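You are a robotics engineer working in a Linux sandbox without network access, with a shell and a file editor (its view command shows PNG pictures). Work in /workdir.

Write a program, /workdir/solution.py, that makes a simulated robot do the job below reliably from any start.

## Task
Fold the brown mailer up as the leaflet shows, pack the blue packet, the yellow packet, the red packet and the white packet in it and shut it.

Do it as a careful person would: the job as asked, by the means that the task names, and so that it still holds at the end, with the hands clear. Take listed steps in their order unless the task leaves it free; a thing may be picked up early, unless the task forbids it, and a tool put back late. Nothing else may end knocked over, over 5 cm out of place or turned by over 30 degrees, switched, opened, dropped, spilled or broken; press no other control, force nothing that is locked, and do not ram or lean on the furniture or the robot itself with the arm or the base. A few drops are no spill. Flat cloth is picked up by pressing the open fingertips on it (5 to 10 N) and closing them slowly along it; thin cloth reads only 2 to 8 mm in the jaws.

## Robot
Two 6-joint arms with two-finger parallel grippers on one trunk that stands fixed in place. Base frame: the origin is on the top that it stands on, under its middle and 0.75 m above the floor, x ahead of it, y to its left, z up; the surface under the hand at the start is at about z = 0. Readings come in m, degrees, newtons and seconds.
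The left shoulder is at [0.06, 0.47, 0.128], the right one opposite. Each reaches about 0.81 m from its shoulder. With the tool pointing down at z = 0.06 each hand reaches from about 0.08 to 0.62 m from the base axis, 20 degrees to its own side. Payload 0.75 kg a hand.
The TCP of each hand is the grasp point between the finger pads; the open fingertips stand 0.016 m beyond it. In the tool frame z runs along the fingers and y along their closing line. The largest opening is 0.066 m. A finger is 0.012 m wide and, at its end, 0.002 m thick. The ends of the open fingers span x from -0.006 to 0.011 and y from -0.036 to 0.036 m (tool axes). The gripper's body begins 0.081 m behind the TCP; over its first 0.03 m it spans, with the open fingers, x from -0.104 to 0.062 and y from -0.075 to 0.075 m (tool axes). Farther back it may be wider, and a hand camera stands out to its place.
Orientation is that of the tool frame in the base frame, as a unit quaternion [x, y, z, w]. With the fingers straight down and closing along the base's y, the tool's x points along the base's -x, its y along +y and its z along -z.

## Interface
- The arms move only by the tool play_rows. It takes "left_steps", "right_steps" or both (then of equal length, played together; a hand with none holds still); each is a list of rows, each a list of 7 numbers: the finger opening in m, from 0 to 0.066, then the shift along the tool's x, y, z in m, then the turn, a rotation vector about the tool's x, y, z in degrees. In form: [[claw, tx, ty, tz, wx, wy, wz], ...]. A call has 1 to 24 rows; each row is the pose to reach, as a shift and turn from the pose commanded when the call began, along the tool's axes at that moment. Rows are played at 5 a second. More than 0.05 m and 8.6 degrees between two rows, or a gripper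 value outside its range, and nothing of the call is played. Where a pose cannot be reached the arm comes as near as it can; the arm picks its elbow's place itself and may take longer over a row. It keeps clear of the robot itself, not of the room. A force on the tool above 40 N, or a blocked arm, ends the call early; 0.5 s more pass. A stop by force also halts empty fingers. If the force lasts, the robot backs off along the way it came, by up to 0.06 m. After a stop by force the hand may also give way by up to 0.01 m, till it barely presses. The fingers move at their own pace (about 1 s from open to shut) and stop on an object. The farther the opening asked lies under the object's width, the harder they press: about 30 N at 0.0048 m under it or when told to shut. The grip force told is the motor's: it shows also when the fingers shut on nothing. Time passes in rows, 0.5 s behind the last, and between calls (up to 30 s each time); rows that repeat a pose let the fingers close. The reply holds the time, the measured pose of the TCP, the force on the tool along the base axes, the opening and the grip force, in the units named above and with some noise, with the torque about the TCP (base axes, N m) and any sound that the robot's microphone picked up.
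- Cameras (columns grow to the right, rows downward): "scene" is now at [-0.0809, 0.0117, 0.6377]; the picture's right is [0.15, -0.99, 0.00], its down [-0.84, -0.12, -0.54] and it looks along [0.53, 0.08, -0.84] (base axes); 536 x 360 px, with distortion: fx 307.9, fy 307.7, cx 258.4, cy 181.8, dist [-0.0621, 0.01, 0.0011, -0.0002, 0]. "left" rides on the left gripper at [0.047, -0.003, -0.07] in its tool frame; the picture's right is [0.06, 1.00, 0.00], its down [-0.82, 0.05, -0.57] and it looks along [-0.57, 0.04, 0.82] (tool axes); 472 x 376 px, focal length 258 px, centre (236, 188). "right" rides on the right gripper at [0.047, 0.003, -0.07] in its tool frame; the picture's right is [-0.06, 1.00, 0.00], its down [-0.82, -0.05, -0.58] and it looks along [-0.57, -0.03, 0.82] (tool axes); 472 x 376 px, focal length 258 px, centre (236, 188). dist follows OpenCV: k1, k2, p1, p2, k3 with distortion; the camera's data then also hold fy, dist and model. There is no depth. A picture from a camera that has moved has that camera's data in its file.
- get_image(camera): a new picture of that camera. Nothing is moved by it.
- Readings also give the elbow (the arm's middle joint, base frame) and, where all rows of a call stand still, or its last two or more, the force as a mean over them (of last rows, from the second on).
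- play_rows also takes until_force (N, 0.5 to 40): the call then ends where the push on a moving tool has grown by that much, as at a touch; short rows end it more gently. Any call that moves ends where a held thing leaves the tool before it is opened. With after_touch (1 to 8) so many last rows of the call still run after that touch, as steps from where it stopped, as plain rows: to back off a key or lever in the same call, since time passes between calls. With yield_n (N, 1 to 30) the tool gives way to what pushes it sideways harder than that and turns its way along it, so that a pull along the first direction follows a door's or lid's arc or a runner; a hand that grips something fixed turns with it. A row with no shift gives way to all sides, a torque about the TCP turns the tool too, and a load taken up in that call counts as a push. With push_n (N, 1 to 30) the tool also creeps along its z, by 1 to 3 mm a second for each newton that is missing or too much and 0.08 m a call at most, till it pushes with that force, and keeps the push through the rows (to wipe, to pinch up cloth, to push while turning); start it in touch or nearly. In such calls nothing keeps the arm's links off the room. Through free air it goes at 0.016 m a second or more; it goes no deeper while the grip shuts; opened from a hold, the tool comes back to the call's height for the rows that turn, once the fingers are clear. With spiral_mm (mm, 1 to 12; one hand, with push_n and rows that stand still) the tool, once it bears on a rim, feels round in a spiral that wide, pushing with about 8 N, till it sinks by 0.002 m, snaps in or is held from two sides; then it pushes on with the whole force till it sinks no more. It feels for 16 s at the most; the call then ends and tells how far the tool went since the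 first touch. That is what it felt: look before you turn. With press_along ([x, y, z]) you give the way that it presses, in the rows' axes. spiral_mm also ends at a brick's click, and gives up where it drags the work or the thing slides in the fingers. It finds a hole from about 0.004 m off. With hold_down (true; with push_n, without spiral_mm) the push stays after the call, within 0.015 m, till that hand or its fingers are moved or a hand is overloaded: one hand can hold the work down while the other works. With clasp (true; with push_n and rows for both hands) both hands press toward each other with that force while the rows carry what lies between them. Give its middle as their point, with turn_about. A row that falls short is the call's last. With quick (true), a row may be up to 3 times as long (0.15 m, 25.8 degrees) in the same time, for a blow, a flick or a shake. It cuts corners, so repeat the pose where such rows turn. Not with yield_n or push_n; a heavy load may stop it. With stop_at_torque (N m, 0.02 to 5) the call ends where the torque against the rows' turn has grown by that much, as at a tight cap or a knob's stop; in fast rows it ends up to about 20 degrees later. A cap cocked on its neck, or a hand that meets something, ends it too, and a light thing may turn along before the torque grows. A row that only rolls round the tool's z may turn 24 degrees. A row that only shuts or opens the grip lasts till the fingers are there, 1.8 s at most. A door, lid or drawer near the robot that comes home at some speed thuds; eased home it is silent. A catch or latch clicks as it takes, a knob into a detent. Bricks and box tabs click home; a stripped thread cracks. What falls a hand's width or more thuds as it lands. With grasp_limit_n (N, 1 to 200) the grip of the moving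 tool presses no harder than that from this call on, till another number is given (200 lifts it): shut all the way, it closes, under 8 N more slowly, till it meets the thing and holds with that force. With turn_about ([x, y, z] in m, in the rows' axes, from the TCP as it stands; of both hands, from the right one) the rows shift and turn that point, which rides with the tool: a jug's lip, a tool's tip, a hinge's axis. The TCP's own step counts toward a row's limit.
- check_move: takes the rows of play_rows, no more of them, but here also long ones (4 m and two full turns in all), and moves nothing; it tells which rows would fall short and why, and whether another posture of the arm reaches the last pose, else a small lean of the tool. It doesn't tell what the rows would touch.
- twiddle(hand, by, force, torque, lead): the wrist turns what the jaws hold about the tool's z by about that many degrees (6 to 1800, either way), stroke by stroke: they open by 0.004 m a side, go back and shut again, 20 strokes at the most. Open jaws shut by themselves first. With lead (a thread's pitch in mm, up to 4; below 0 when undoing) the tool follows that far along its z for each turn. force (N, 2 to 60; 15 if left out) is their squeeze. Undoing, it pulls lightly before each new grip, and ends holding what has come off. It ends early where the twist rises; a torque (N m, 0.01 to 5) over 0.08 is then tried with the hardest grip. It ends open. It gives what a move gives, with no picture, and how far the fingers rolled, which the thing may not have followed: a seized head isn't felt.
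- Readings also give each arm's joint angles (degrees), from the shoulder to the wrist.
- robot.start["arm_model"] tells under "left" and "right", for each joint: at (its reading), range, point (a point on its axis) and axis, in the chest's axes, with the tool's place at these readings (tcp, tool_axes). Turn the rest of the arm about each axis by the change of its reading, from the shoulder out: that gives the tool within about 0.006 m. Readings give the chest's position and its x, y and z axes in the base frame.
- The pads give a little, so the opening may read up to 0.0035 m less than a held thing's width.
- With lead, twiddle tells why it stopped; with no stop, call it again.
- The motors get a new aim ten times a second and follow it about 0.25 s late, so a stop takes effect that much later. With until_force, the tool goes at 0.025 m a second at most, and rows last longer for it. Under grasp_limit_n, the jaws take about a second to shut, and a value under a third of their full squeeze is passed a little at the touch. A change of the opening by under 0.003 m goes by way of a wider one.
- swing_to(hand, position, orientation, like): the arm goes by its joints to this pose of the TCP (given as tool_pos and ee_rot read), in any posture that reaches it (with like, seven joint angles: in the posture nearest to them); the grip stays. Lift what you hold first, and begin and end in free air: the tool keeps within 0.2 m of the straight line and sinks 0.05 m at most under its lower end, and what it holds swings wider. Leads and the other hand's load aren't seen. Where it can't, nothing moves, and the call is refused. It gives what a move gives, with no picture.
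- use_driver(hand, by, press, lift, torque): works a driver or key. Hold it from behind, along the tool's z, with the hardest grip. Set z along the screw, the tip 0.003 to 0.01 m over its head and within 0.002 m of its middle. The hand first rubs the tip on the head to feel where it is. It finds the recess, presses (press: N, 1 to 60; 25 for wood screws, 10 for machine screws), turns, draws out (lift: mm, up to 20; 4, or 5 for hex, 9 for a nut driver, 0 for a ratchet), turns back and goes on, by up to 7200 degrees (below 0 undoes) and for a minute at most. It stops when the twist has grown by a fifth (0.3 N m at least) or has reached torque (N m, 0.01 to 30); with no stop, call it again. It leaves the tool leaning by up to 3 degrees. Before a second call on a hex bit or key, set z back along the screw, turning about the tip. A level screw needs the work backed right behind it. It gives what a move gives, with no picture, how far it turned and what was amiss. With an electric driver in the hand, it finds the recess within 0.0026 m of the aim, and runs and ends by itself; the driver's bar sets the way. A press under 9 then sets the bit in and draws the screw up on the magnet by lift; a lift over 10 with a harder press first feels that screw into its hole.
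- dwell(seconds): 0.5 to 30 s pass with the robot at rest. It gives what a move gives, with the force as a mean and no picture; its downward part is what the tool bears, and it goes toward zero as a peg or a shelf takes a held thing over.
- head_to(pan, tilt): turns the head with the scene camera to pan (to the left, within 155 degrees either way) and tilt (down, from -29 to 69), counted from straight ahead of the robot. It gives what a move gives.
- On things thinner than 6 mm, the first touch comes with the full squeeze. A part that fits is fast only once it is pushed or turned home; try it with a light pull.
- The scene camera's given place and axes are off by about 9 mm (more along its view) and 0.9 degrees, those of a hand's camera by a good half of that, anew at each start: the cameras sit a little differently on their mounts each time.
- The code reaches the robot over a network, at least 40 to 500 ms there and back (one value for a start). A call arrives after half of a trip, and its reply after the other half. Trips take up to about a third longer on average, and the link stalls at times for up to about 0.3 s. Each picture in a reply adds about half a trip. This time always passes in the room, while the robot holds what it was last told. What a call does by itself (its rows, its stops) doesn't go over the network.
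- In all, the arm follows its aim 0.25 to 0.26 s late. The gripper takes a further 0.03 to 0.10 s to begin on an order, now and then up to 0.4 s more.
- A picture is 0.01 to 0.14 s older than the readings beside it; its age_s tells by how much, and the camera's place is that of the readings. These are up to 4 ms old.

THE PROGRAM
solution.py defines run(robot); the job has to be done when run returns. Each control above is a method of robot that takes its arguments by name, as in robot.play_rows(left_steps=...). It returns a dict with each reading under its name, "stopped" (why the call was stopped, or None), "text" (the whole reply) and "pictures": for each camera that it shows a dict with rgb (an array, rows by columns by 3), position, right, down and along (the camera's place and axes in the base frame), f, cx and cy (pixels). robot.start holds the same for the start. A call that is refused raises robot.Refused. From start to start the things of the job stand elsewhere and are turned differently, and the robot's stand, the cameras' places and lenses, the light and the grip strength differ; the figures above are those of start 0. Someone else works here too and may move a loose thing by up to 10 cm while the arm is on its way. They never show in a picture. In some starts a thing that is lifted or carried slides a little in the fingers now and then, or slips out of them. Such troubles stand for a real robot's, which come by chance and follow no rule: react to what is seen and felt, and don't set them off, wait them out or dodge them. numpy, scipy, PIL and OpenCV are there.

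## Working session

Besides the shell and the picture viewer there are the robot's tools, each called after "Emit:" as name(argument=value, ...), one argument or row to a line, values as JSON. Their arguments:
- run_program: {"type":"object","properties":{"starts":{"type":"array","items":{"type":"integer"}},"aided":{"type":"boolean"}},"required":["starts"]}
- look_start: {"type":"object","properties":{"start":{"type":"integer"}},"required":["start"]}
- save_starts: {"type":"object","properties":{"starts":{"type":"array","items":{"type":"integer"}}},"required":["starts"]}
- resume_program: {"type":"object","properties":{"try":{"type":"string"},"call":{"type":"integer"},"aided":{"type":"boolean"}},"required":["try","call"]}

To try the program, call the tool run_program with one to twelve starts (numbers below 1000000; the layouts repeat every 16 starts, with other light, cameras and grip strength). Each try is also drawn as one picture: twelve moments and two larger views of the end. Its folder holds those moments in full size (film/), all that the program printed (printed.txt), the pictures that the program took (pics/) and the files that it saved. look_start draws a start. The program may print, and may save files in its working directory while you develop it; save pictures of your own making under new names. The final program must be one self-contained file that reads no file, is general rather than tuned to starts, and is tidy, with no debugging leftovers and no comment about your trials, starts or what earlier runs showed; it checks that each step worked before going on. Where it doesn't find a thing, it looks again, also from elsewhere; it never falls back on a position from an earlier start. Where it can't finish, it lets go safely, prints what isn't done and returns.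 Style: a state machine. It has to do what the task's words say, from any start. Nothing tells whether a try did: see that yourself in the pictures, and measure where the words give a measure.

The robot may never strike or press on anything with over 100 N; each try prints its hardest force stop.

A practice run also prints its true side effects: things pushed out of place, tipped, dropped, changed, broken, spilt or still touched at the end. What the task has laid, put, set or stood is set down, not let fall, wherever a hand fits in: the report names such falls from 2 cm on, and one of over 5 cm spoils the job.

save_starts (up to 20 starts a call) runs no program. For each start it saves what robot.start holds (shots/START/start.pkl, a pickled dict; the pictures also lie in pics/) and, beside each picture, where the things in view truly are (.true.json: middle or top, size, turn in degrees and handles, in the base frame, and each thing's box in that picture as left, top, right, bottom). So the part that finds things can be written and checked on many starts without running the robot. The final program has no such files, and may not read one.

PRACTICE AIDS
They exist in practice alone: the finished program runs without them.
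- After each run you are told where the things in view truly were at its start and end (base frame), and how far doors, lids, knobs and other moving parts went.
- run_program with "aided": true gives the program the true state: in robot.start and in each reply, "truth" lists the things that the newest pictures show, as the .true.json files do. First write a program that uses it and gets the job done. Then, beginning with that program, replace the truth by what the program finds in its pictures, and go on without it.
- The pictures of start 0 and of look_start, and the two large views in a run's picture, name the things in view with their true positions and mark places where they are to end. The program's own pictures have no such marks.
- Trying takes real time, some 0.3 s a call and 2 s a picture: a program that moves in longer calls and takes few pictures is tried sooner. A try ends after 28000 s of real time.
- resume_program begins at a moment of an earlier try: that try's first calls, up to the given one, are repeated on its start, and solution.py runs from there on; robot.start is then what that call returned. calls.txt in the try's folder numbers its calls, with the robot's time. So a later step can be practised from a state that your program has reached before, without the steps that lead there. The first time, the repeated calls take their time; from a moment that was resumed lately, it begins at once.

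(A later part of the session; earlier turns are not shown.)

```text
truly, parts that move: brown mailer left lid wing turns from 90 (shut) to 0 (open) degrees: 0 at the start, 0 to 172 on the way, 89.2 at the end; brown mailer left back ear turns from 90 (shut) to 0 (open) degrees: 0 at the start, -1.1 to 171.5 on the way, 89.6 at the end; brown mailer lid turns from 90 (shut) to 0 (open) degrees: -0 at the start, -1.9 to 90.8 on the way, 90.8 at the end; brown mailer back wall turns from 90 (shut) to 0 (open) degrees: -0 at the start, -0.2 to 140.5 on the way, 91.2 at the end; brown mailer tuck flap turns from 90 (shut) to 0 (open) degrees: -0 at the start, -1.6 to 119.4 on the way, 88.7 at the end; brown mailer left outer wall turns from 90 (shut) to 0 (open) degrees: 0 at the start, 0 to 90.4 on the way, 89.6 at the end; brown mailer right lid wing turns from 90 (shut) to 0 (open) degrees: 0 at the start, 0 to 172 on the way, 93 at the end; brown mailer right back ear turns from 90 (shut) to 0 (open) degrees: 0 at the start, -32.6 to 166.2 on the way, 89.6 at the end
spread blank: the blue packet was not gripped
The mailer is folded, packed and shut.

start 91021: the program ran to its end; ended at 1216 s after 539 calls; force stops 0; side effects: none; picture: runs/098_start91021/film.png
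truly, at the start (base frame, m): brown mailer middle [0.215, 0.248, 0.002], turned -67.0 degrees; blue packet middle [0.568, 0.38, 0.008], turned -21.0 degrees; brown mailer inside top [0.218, 0.25, 0.003], turned -67.0 degrees; yellow packet middle [0.104, -0.054, 0.008], turned -47.0 degrees; red packet middle [0.304, -0.067, 0.008], turned 98.0 degrees; white packet middle [0.545, 0.187, 0.008], turned 44.0 degrees; leaflet middle [0.494, -0.56, 0.133], turned -90.0 degrees; large grey hook middle [0.301, -0.376, 0.005], turned -10.0 degrees; brown mailer left back ear middle [0.25, 0.41, 0.002], turned to 0.0 degrees (shut 90.0, open 0.0); brown mailer left lid wing middle [0.347, 0.437, 0.002], turned to 0.0 degrees (shut 90.0, open 0.0); brown mailer back wall middle [0.305, 0.287, 0.002], turned to -0.0 degrees (shut 90.0, open 0.0); brown mailer lid middle [0.393, 0.325, 0.002], turned to 0.0 degrees (shut 90.0, open 0.0); brown mailer left outer wall middle [0.159, 0.377, 0.002], turned to 0.0 degrees (shut 90.0, open 0.0); brown mailer left wall top middle [0.145, 0.409, 0.002], turned to 0.0 degrees (shut 90.0, open 0.0); brown mailer tuck flap middle [0.478, 0.362, 0.002], turned to -0.0 degrees (shut 90.0, open 0.0); brown mailer left inner wall middle [0.132, 0.44, 0.002], turned to 0.0 degrees (shut 90.0, open 0.0)
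truly, at the end (base frame, m): white neck cover middle [0.275, -0.26, 0.007], turned -78.0 degrees; wide steel spring middle [0.2, -0.235, 0.01], turned -70.0 degrees; black grip pad middle [0.195, -0.305, 0.004], turned -105.0 degrees; large grey hook middle [0.301, -0.376, 0.005], turned -10.0 degrees; white hanger lever middle [0.094, -0.216, 0.004], turned -85.0 degrees; brown mailer right wall top middle [0.228, -0.018, 0.064], turned to 93.3 degrees (shut 90.0, open 0.0); blue hanger jaw middle [0.074, -0.293, 0.012], turned -96.0 degrees; brown mailer left wall top middle [0.236, 0.192, 0.065], turned to 89.4 degrees (shut 90.0, open 0.0); brown mailer right outer wall middle [0.228, -0.022, 0.033], turned to 89.6 degrees (shut 90.0, open 0.0); brown mailer right inner wall middle [0.228, -0.015, 0.033], turned to 86.0 degrees (shut 90.0, open 0.0); teal dryer arm middle [0.475, 0.548, 0.008], turned -173.0 degrees; brown mailer left outer wall middle [0.236, 0.195, 0.033], turned to 89.6 degrees (shut 90.0, open 0.0); brown mailer left inner wall middle [0.235, 0.188, 0.034], turned to 90.0 degrees (shut 90.0, open 0.0); brown mailer left lid wing middle [0.235, 0.183, 0.039], turned to 91.9 degrees (shut 90.0, open 0.0); leaflet middle [0.522, -0.085, 0.133], turned -90.0 degrees; grey end stop middle [0.02, -0.39, 0.007], turned -100.0 degrees
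truly, parts that move: brown mailer left back ear turns from 90 (shut) to 0 (open) degrees: 0 at the start, 0 to 166.2 on the way, 89.6 at the end; brown mailer left lid wing turns from 90 (shut) to 0 (open) degrees: 0 at the start, 0 to 172 on the way, 91.9 at the end; brown mailer back wall turns from 90 (shut) to 0 (open) degrees: -0 at the start, -0.6 to 140.7 on the way, 91.2 at the end; brown mailer lid turns from 90 (shut) to 0 (open) degrees: 0 at the start, -2.8 to 90.8 on the way, 90.8 at the end; brown mailer left outer wall turns from 90 (shut) to 0 (open) degrees: 0 at the start, -0.3 to 90.4 on the way, 89.6 at the end; brown mailer left wall top turns from 90 (shut) to 0 (open) degrees: 0 at the start, 0 to 97.9 on the way, 89.4 at the end; brown mailer tuck flap turns from 90 (shut) to 0 (open) degrees: -0 at the start, -1.6 to 117.5 on the way, 88.7 at the end; brown mailer left inner wall turns from 90 (shut) to 0 (open) degrees: 0 at the start, 0 to 110 on the way, 90 at the end
The mailer is folded, packed and shut.

start 91038: the program ran to its end; ended at 1146 s after 516 calls; force stops 0; side effects: none; picture: runs/098_start91038/film.png
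truly, at the start (base frame, m): brown mailer middle [0.135, 0.217, 0.002], turned -68.0 degrees; blue packet middle [0.526, 0.361, 0.008], turned -106.0 degrees; brown mailer inside top [0.138, 0.219, 0.003], turned -68.0 degrees; yellow packet middle [0.21, -0.091, 0.008], turned 56.0 degrees; red packet middle [0.335, -0.028, 0.008], turned 59.0 degrees; white packet middle [0.572, 0.233, 0.008], turned -93.0 degrees; leaflet middle [0.494, -0.56, 0.133], turned -90.0 degrees; large grey hook middle [0.301, -0.376, 0.005], turned -10.0 degrees; brown mailer lid middle [0.314, 0.291, 0.002], turned to -0.0 degrees (shut 90.0, open 0.0); brown mailer back wall middle [0.225, 0.255, 0.002], turned to -0.0 degrees (shut 90.0, open 0.0); white neck cover middle [0.275, -0.26, 0.007], turned -78.0 degrees; brown mailer left lid wing middle [0.27, 0.403, 0.002], turned to 0.0 degrees (shut 90.0, open 0.0); brown mailer tuck flap middle [0.4, 0.327, 0.002], turned to -0.0 degrees (shut 90.0, open 0.0); brown mailer left back ear middle [0.173, 0.379, 0.002], turned to 0.0 degrees (shut 90.0, open 0.0); black grip pad middle [0.195, -0.305, 0.004], turned -105.0 degrees; brown mailer right lid wing middle [0.362, 0.18, 0.002], turned to 0.0 degrees (shut 90.0, open 0.0)
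truly, at the end (base frame, m): white neck cover middle [0.275, -0.26, 0.007], turned -78.0 degrees; wide steel spring middle [0.2, -0.235, 0.01], turned -70.0 degrees; black grip pad middle [0.195, -0.305, 0.004], turned -105.0 degrees; large grey hook middle [0.301, -0.376, 0.005], turned -10.0 degrees; white hanger lever middle [0.094, -0.216, 0.004], turned -85.0 degrees; brown mailer right wall top middle [0.232, -0.027, 0.064], turned to 93.3 degrees (shut 90.0, open 0.0); blue hanger jaw middle [0.074, -0.293, 0.012], turned -96.0 degrees; brown mailer right outer wall middle [0.232, -0.03, 0.033], turned to 89.6 degrees (shut 90.0, open 0.0); brown mailer left wall top middle [0.244, 0.183, 0.064], turned to 92.5 degrees (shut 90.0, open 0.0); teal dryer arm middle [0.475, 0.548, 0.008], turned -173.0 degrees; brown mailer right inner wall middle [0.232, -0.023, 0.033], turned to 86.0 degrees (shut 90.0, open 0.0); brown mailer left outer wall middle [0.245, 0.187, 0.033], turned to 89.6 degrees (shut 90.0, open 0.0); brown mailer left inner wall middle [0.244, 0.18, 0.033], turned to 86.8 degrees (shut 90.0, open 0.0); brown mailer left lid wing middle [0.243, 0.175, 0.039], turned to 90.4 degrees (shut 90.0, open 0.0); leaflet middle [0.525, -0.062, 0.133], turned -84.0 degrees; grey end stop middle [0.02, -0.39, 0.007], turned -100.0 degrees
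truly, parts that move: brown mailer lid turns from 90 (shut) to 0 (open) degrees: -0 at the start, -2.3 to 90.8 on the way, 90.8 at the end; brown mailer back wall turns from 90 (shut) to 0 (open) degrees: -0 at the start, -0.2 to 140.5 on the way, 91.2 at the end; brown mailer left lid wing turns from 90 (shut) to 0 (open) degrees: 0 at the start, 0 to 172 on the way, 90.4 at the end; brown mailer tuck flap turns from 90 (shut) to 0 (open) degrees: -0 at the start, -1.6 to 118 on the way, 88.7 at the end; brown mailer left back ear turns from 90 (shut) to 0 (open) degrees: 0 at the start, -1.2 to 172 on the way, 89.6 at the end; brown mailer right lid wing turns from 90 (shut) to 0 (open) degrees: 0 at the start, 0 to 172 on the way, 90.1 at the end; brown mailer left outer wall turns from 90 (shut) to 0 (open) degrees: 0 at the start, 0 to 90.4 on the way, 89.6 at the end; brown mailer right back ear turns from 90 (shut) to 0 (open) degrees: 0 at the start, -33.2 to 163.9 on the way, 89.6 at the end
The mailer is folded, packed and shut.

start 91055: the program ran to its end; ended at 1193 s after 510 calls; force stops 0; side effects: none; picture: runs/098_start91055/film.png
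truly, at the start (base frame, m): brown mailer middle [0.113, 0.271, 0.002], turned -114.0 degrees; blue packet middle [0.507, 0.444, 0.008], turned 68.0 degrees; brown mailer inside top [0.117, 0.269, 0.003], turned -114.0 degrees; yellow packet middle [0.285, -0.062, 0.008], turned 77.0 degrees; red packet middle [0.463, 0.311, 0.008], turned 150.0 degrees; white packet middle [0.357, 0.074, 0.011], turned -104.0 degrees; leaflet middle [0.494, -0.51, 0.133], turned -90.0 degrees; brown mailer left lid wing middle [0.342, 0.3, 0.002], turned to 0.0 degrees (shut 90.0, open 0.0); brown mailer left back ear middle [0.257, 0.354, 0.002], turned to 0.0 degrees (shut 90.0, open 0.0); large grey hook middle [0.301, -0.326, 0.005], turned -10.0 degrees; brown mailer lid middle [0.29, 0.191, 0.002], turned to -0.0 degrees (shut 90.0, open 0.0); brown mailer back wall middle [0.203, 0.231, 0.002], turned to -0.0 degrees (shut 90.0, open 0.0); brown mailer left outer wall middle [0.171, 0.399, 0.002], turned to 0.0 degrees (shut 90.0, open 0.0); brown mailer left wall top middle [0.186, 0.43, 0.002], turned to 0.0 degrees (shut 90.0, open 0.0); brown mailer left inner wall middle [0.2, 0.462, 0.002], turned to 0.0 degrees (shut 90.0, open 0.0); brown mailer tuck flap middle [0.375, 0.152, 0.002], turned to -0.0 degrees (shut 90.0, open 0.0)
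truly, at the end (base frame, m): white neck cover middle [0.275, -0.21, 0.007], turned -78.0 degrees; wide steel spring middle [0.2, -0.185, 0.01], turned -70.0 degrees; black grip pad middle [0.195, -0.255, 0.004], turned -105.0 degrees; large grey hook middle [0.301, -0.326, 0.005], turned -10.0 degrees; brown mailer right wall top middle [0.23, -0.025, 0.064], turned to 94.0 degrees (shut 90.0, open 0.0); blue hanger jaw middle [0.074, -0.243, 0.012], turned -96.0 degrees; white hanger lever middle [0.094, -0.166, 0.004], turned -85.0 degrees; brown mailer left wall top middle [0.24, 0.185, 0.065], turned to 90.5 degrees (shut 90.0, open 0.0); brown mailer right outer wall middle [0.229, -0.028, 0.033], turned to 89.6 degrees (shut 90.0, open 0.0); brown mailer right inner wall middle [0.23, -0.021, 0.033], turned to 85.4 degrees (shut 90.0, open 0.0); brown mailer right lid wing middle [0.23, -0.016, 0.039], turned to 90.8 degrees (shut 90.0, open 0.0); brown mailer left outer wall middle [0.24, 0.189, 0.033], turned to 89.6 degrees (shut 90.0, open 0.0); brown mailer left inner wall middle [0.24, 0.182, 0.033], turned to 88.9 degrees (shut 90.0, open 0.0); brown mailer left lid wing middle [0.239, 0.177, 0.039], turned to 91.0 degrees (shut 90.0, open 0.0); teal dryer arm middle [0.475, 0.598, 0.008], turned -173.0 degrees; grey end stop middle [0.02, -0.34, 0.007], turned -100.0 degrees
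truly, parts that move: brown mailer left lid wing turns from 90 (shut) to 0 (open) degrees: 0 at the start, 0 to 172 on the way, 91 at the end; brown mailer left back ear turns from 90 (shut) to 0 (open) degrees: 0 at the start, -1.1 to 167.6 on the way, 89.6 at the end; brown mailer lid turns from 90 (shut) to 0 (open) degrees: -0 at the start, -2.2 to 90.8 on the way, 90.8 at the end; brown mailer back wall turns from 90 (shut) to 0 (open) degrees: -0 at the start, -0.5 to 140.6 on the way, 91.2 at the end; brown mailer left outer wall turns from 90 (shut) to 0 (open) degrees: 0 at the start, 0 to 90.4 on the way, 89.6 at the end; brown mailer left wall top turns from 90 (shut) to 0 (open) degrees: 0 at the start, 0 to 97.9 on the way, 90.5 at the end; brown mailer left inner wall turns from 90 (shut) to 0 (open) degrees: 0 at the start, 0 to 109.4 on the way, 88.9 at the end; brown mailer tuck flap turns from 90 (shut) to 0 (open) degrees: -0 at the start, -1.5 to 117.4 on the way, 88.7 at the end
The mailer is folded, packed and shut.
```

View /workdir/runs/098_start90063/film.png

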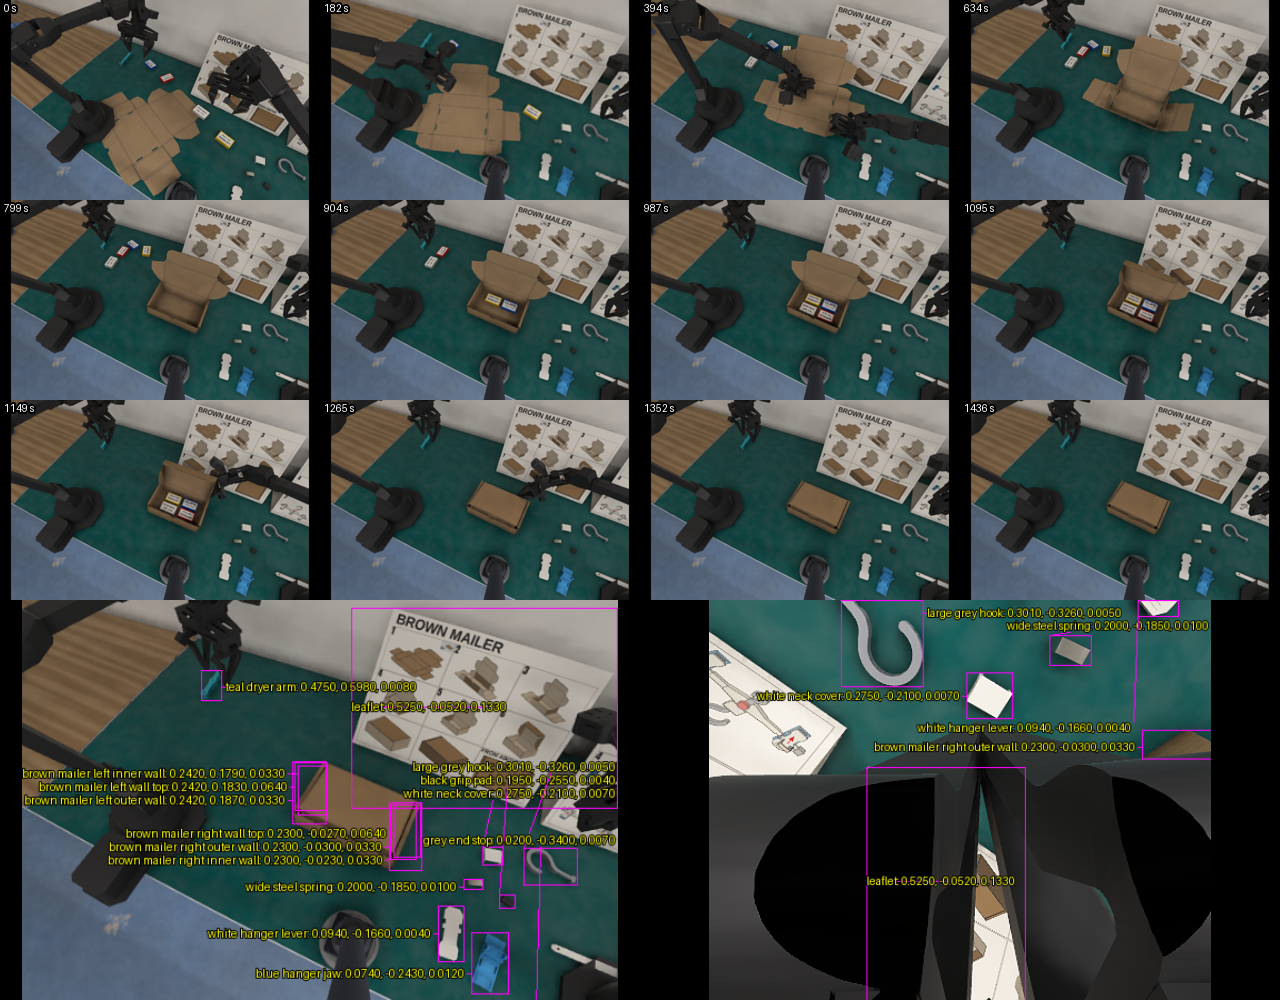

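```bash
cd /workdir; ls src; wc -l src/*; ls runs/098_start90063 runs/098_start90063/pics | tail -60
```

```text
a_arm.py
b_model.py
bb_view.py
bc_track.py
bd_table.py
c_moves.py
d_fold.py
e_pack.py
f_lid.py
m_job.py
y_dev.py
  327 src/a_arm.py
   42 src/b_model.py
  227 src/bb_view.py
  211 src/bc_track.py
  118 src/bd_table.py
  113 src/c_moves.py
  275 src/d_fold.py
  113 src/e_pack.py
   90 src/f_lid.py
  411 src/m_job.py
   97 src/y_dev.py
 2024 total
485_scene.json
485_scene.png
486_scene.json
486_scene.png
489_scene.json
489_scene.png
501_scene.json
501_scene.png
510_scene.json
510_scene.png
513_scene.json
513_scene.png
524_scene.json
524_scene.png
525_scene.json
525_scene.png
529_scene.json
529_scene.png
550_left.json
550_left.png
553_left.json
553_left.png
555_scene.json
555_scene.png
559_scene.json
559_scene.png
573_left.json
573_left.png
576_left.json
576_left.png
578_scene.json
578_scene.png
582_scene.json
582_scene.png
591_left.json
591_left.png
594_left.json
594_left.png
596_scene.json
596_scene.png
600_scene.json
600_scene.png
609_left.json
609_left.png
612_left.json
612_left.png
614_scene.json
614_scene.png
618_scene.json
618_scene.png
627_left.json
627_left.png
630_left.json
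630_left.png
632_scene.json
632_scene.png
636_scene.json
636_scene.png
645_left.json
645_left.png
```

```bash
cd /workdir && cat src/f_lid.py src/e_pack.py; cat src/b_model.py
```

```text
# ---------------------------------------------------------------- the lid

WALL, LID, WING_CREASE = 62.9, 129.6, 96.8


def lid_frame(wall, lid):
    """At the lid's hinge: y runs along the lid and z out of its inner face."""
    return wall_frame(1, wall) @ frame(Y * WALL, X * lid)


def fold_wing(rig, box, side, hinge):
    """Sweeps the wing round with one finger and pinches it against the lid, so that it stays square."""
    def fingers(u, ahead, gap, push=0 * Z):
        lid = box @ hinge
        return Step(lid @ rot(X, -90) @ tool(side, (u, gap / 2 - ahead, 64), 180, 70, 180), gap, lid[:3, :3] @ (push * (side, 1, 1)))

    def sweep(angle, load=1):
        u, _, ahead = at(rot(Y, -angle), (np.interp(angle, (50, 140), (47, 40)), 0, -3))
        ahead += load * np.interp(angle, (0, 15, 70, 120), (8, 15, 12, 2))
        push = load * np.interp(angle, (60, 120, 160), (2.2, 3, 0)) * rot(Y, -angle)[:3, 2]
        return fingers(WING_CREASE + u, ahead, ahead + np.interp(angle, (60, 110, 180), (9, 3, -1)), push)

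    arm = hand_at(rig, side)
    travel(rig, arm, fingers(185, -18, 14).pose, 14, 120)
    rig.move(arm, fingers(143, -18, 14), *[sweep(a) for a in np.linspace(0, 45, 4)], speed=80)
    rig.move(arm, *[sweep(a) for a in np.linspace(60, 120, 5)], speed=80)
    rig.move(arm, *[sweep(a) for a in np.linspace(130, 180, 6)], WAIT, speed=60)
    rig.move(arm, *[sweep(a, 0) for a in np.linspace(165, 85, 6)], fingers(165, 40, 48))


def crease_flap(rig, box, hinge, start):
    """Takes the tuck flap in the left hand and bends it forward."""
    def hold(angle):
        return box @ hinge @ rot(X, -angle / 30) @ frame(Y * LID, X * (angle - 90)) @ tool(-1, (30, 0, 14), 180, 35, 180)

    arm = rig.left
    travel(rig, arm, backed(hold(start), 85), 50, 280)
    rig.move(arm, hold(start), Step(None, 0), WAIT, WAIT)
    require(0.8 < arm.width < 6, 'the left hand missed the tuck flap')
    rig.move(arm, *[hold(a) for a in np.linspace(start + 10, 120, 12)], twist=5)
    rig.move(arm, *[hold(a) for a in (100, 80, 60)])
    withdraw(rig, arm, 80, 30)


def back_stop(box, wall, off=0, force=0):
    """The right fingertips behind the back wall, so that the mailer cannot slide away."""
    return Step(box @ tool(1, at(wall_frame(1, wall), (52, 42, -4 - off)), 212, 54, 184), SHUT, -force * box[:3, 1])


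def back_up(rig, box, wall):
    away = back_stop(box, wall, 7).pose
    travel(rig, rig.right, frame(100 * box[:3, 0] + 50 * Z) @ away, SHUT, 100)
    rig.move(rig.right, away)
    rig.move(rig.right, back_stop(box, wall), speed=40)


# The lid's and the flap's angle, and how far the hand that leads them leans forward.
TUCK = np.array([(2, 80, 16), (14, 90, 22), (26, 96, 27), (38, 102, 30), (50, 107, 34), (60, 109, 40), (72, 106, 48)])


def tuck_flap(rig, box, wall, lid, flap):
    """One finger bends the flap and leads it into the box; the other keeps the lid from staying behind."""
    def upright(lid):
        return np.interp(lid, (2, 26), (wall, 90))

    def fingers(lid, flap, tilt, off=0, force=3):
        F = lid_frame(upright(lid), lid) @ frame(Y * LID, X * flap)
        pose = frame(at(F, (0, 35 + lid / 18, -2.5 - off)), X * tilt) @ tool(-1, (0, 22, 0), 180, 20, 180)
        return Step(box @ pose, 44, force * (box @ F)[:3, 2])

    arm = rig.left
    first = [np.interp(lid, TUCK[:, 0], column) for column in TUCK.T]
    travel(rig, arm, fingers(lid, flap, first[2] - 6, 45).pose, 44, 260)
    rig.move(arm, fingers(lid, flap, first[2] - 6, 0, 0))
    for stage in [first, *TUCK[TUCK[:, 0] > first[0]]]:
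        stop = back_stop(box, upright(stage[0]), force=np.interp(stage[0], (26, 50), (0, 1.5)))
        rig.play({arm: [fingers(*stage)], rig.right: [stop]}, speed=60)


def press_lid(rig, box):
    """Takes the leading finger off the flap and pushes the lid home with the one that lies on it."""
    def finger(lid, tilt, gap, force=2):
        pose = frame(at(lid_frame(90, lid), (0, 104, -2)), X * tilt) @ tool(-1, (0, -gap / 2, 0), 180, 20, 180)
        return Step(box @ pose, gap, -Z * force)

    rig.move(rig.left, finger(74, 34, 44), finger(76, 20, 44), finger(79, 15, OPEN), speed=50, twist=4)
    rig.move(rig.left, finger(84, 15, OPEN), finger(90, 15, OPEN), finger(91, 15, OPEN, 6), WAIT, speed=25)
    rig.move(rig.left, raised(rig.left.goal, 70))


# ---------------------------------------------------------------- the packets

CARRY = 38
GRIPPER_PARTS = (((-22, 25), (-75, -38, 38, 75), (-97, -112)), ((-104, -60), (-22, 22), (-100, -145)), ((62,), (-10, 10), (-78, -100)),
                 ((-18, 24), (-58, 58), (-70,)), ((-2, 8), (-35, 35), (0,)))
GRIPPER = np.array([point for part in GRIPPER_PARTS for point in itertools.product(*part)])


# How the hand stands over a packet: turned askew, tilted along it, rolled across it, and which way round.
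Hold = namedtuple('Hold', 'skew tilt roll turn')
ALL_HOLDS = [Hold(*way) for way in itertools.product(range(-33, 34, 11), (-28, -14, 0, 14, 28, 41), (-10, 0, 10), (0, 180))]
LEVEL_HOLDS = [Hold(0, 0, 0, 0), Hold(0, 0, 0, 180)]


def astride(place, hold):
    height = 6 + hold.tilt / 25 + abs(hold.roll) / 8
    return place @ frame(Z * height, Z * (hold.turn + hold.skew)) @ rot(X, hold.roll) @ grip((0, 0, 0), lean(0, hold.tilt))


def lookout(arm, place):
    """The pose from which the hand's camera sees a packet between the fingers."""
    outward = (place[:3, 3] - SHOULDER[arm.hand]) * (1, 1, 0)
    return grip(place[:3, 3] + 90 * Z - max(130, np.linalg.norm(outward) - 460) * unit(outward), lean(heading(outward), 0))


def approach(arm, place, hold):
    """The poses on the way from the lookout to a packet, and those on the way back with it."""
    pose, look = astride(place, hold), lookout(arm, place)
    inward, lifted = frame((look - place)[:3, 3] * (.6, .6, 0)), raised(pose, CARRY)
    upright = raised(look, lifted[2, 3] - look[2, 3])
    return ([inward @ above(backed(pose, 45), 60), backed(pose, 45), pose],
            [lifted] + [blend(inward @ lifted, upright, t) for t in (0, .5, 1)])


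def effort(arm, room, place, hold):
    """How awkward a hold is; infinite where the arm is stretched out, twisted far or too near to the room."""
    way_in, way_out = approach(arm, place, hold)
    if not all(arm.reaches(pose) and room.clearance(at(pose, GRIPPER)) > 12 for pose in way_out + way_in):
        return np.inf
    q = arm.joints_for(way_in[-1])
    return np.abs(hold[:3]) @ (2, 1, 5) + 6 * max(86 - q[2], 0) if q[2] > 66 and abs(q[3] + q[5]) < 125 else np.inf


def easiest(arm, room, place, holds):
    return min((effort(arm, room, place, hold), hold) for hold in holds)


def pick(rig, arm, room, colour, place, holds):
    """Looks at the packet from close by, grips it and lifts it toward the arm."""
    travel(rig, arm, lookout(arm, place), OPEN, 90)
    place = find_packets(rig.look(arm.hand), [place]).get(colour)
    require(place is not None, f'the {colour} packet is no longer where it was seen')
    cost, hold = easiest(arm, room, place, holds)
    require(cost < np.inf, f'there is no room to grip the {colour} packet')
    way_in, way_out = approach(arm, place, hold)
    travel(rig, arm, way_in[0])
    rig.move(arm, *way_in[1:], speed=100)
    trim(rig, arm)
    rig.move(arm, Step(None, 30), WAIT, WAIT)
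    require(36 < arm.width < 56, f'the {colour} packet was not gripped')
    arm.load = place @ rot(Z, hold.skew), hold._replace(skew=0)
    carry(rig, arm, *way_out)


def carry(rig, arm, *poses, speed=150):
    rig.move(arm, *poses, speed=speed, twist=8, carrying=True)
    require(arm.width > 34, 'a packet slipped out of the fingers')


def put(rig, arm, place):
    (_, off, pose), way_out = approach(arm, place, arm.load[1])
    travel(rig, arm, way_out[-1])
    carry(rig, arm, *way_out[::-1], raised(pose, 8))
    rig.move(arm, pose, WAIT, Step(None, 60), WAIT, WAIT, speed=40)
    arm.load = None
    rig.move(arm, off, above(off, 60), lookout(arm, place), speed=200, twist=8)
    travel(rig, arm, REST[arm.hand])


def seat_pose(box, u, v, height=0, roll=0):
    """The left hand with a packet in the mailer; roll leans it away from the lid about the front fingertip."""
    half = PACKET[1] / 2
    return box @ frame((u, v - half, CARD + 6 + height), X * roll) @ tool(-1, (0, half, 0), 180, 0, 180)


def free_seat(places):
    """For packets at these places in the mailer: the next one's column, whether it goes to the back, and its height."""
    def room(u):
        corners = [at(place, rectangle(PACKET)) for place in places]
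        return min([c[:, 1].min() for c in corners if c[:, 0].min() < u + 35 and c[:, 0].max() > u - 35], default=WALL_CREASE)

    u = max((39, -39, 48, -48), key=room)
    if room(u) > 7:
        return u, room(u) == WALL_CREASE, 0
    return np.clip(min(places, key=lambda place: abs(place[1, 3] + 18))[0, 3], -48, 48), False, PACKET[2]


def stow(rig, box, u, back, height):
    """Sets the held packet down in the front half, where the hand clears the lid, and may push it on to the back."""
    arm = rig.left
    way = [(-320, 100, CARRY), (-290, -35, CARRY), (-190, -35, CARRY), (-160, -35, 76), (u, -35, 76), (u, -22, 45)]
    travel(rig, arm, seat_pose(box, *way[0]))
    carry(rig, arm, *[seat_pose(box, *p) for p in way[1:3]])
    carry(rig, arm, *[seat_pose(box, *p) for p in way[3:]], seat_pose(box, u, -18, height + 8))
    rig.move(arm, seat_pose(box, u, -18, height), WAIT, Step(None, 48), WAIT, WAIT, speed=40)
    arm.load = None
    if back:
        rig.move(arm, *[seat_pose(box, u, v, 1, roll) for v, roll in ((-16, 0), (8, 14), (37, 27))], speed=60)
        rig.move(arm, seat_pose(box, u, 30, 20, 27))
    rig.move(arm, seat_pose(box, u, -18, height + 25), *[seat_pose(box, *p) for p in way[:2:-1]], speed=170)
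    retire(rig, box, -1)


# ---------------------------------------------------------------- the mailer
# Its frame: origin under the middle of the floor, x to the right wall, y to the lid.
# side is 1 for its right and -1 for its left; end is 1 for its back and -1 for its front.

CARD = 3.0
Panel = namedtuple('Panel', 'parent pivot axis outline')


def mailer_panels():
    def both(half):
        return half + [(-x, y) for x, y in half[::-1]]

    panels = {
        'floor': Panel(None, None, None, both([(108, -66.5), (108, 66.5)])),
        'front': Panel('floor', -66.5 * Y, -X, both([(4, -119), (9, -123), (11, -129.3), (104, -129.3), (104, -66.5)])),
        'back': Panel('floor', 66.5 * Y, X, both([(104, 66.5), (104, 129.4)])),
        'lid': Panel('back', 129.4 * Y, X, both([(96.8, 129.4), (96.8, 259)])),
        'flap': Panel('lid', 259 * Y, X, both([(93, 259), (93, 298), (87.7, 310.7), (75, 316)]))}
    ear = [(104.7, 69.5), (167.5, 73), (167.5, 114), (143, 126), (104.7, 128)]
    for side in (1, -1):
        for name, parent, outline in (
                ('front ear', 'front', [(x, -y) for x, y in ear]), ('back ear', 'back', ear),
                ('outer', 'floor', [(108, -67.5), (171, -67.5), (171, 67.5), (108, 67.5)]),
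                ('top', ('outer', side), [(171, -64.2), (177.7, -64), (177.7, 64), (171, 64.2)]),
                ('inner', ('top', side), [(177.7, -64), (239, -61.3), (239, 61.3), (177.7, 64)]),
                ('wing', 'lid', [(96.8, 134), (114, 140), (132, 156), (152, 188), (152, 235), (96.8, 252.5)])):
            panels[name, side] = Panel(parent, side * outline[0][0] * X, -side * Y, [(side * x, y) for x, y in outline])
    return panels


PANELS = mailer_panels()


def panel_frames(box, angles):
    """For each panel, the frame that takes its points in the flat blank to where they are."""
    frames = {'floor': box}
    for name, panel in list(PANELS.items())[1:]:
        pivot = panel.pivot + Z * CARD / 2
        frames[name] = frames[panel.parent] @ frame(pivot, panel.axis * angles.get(name, 0)) @ frame(-pivot)
    return frames
```

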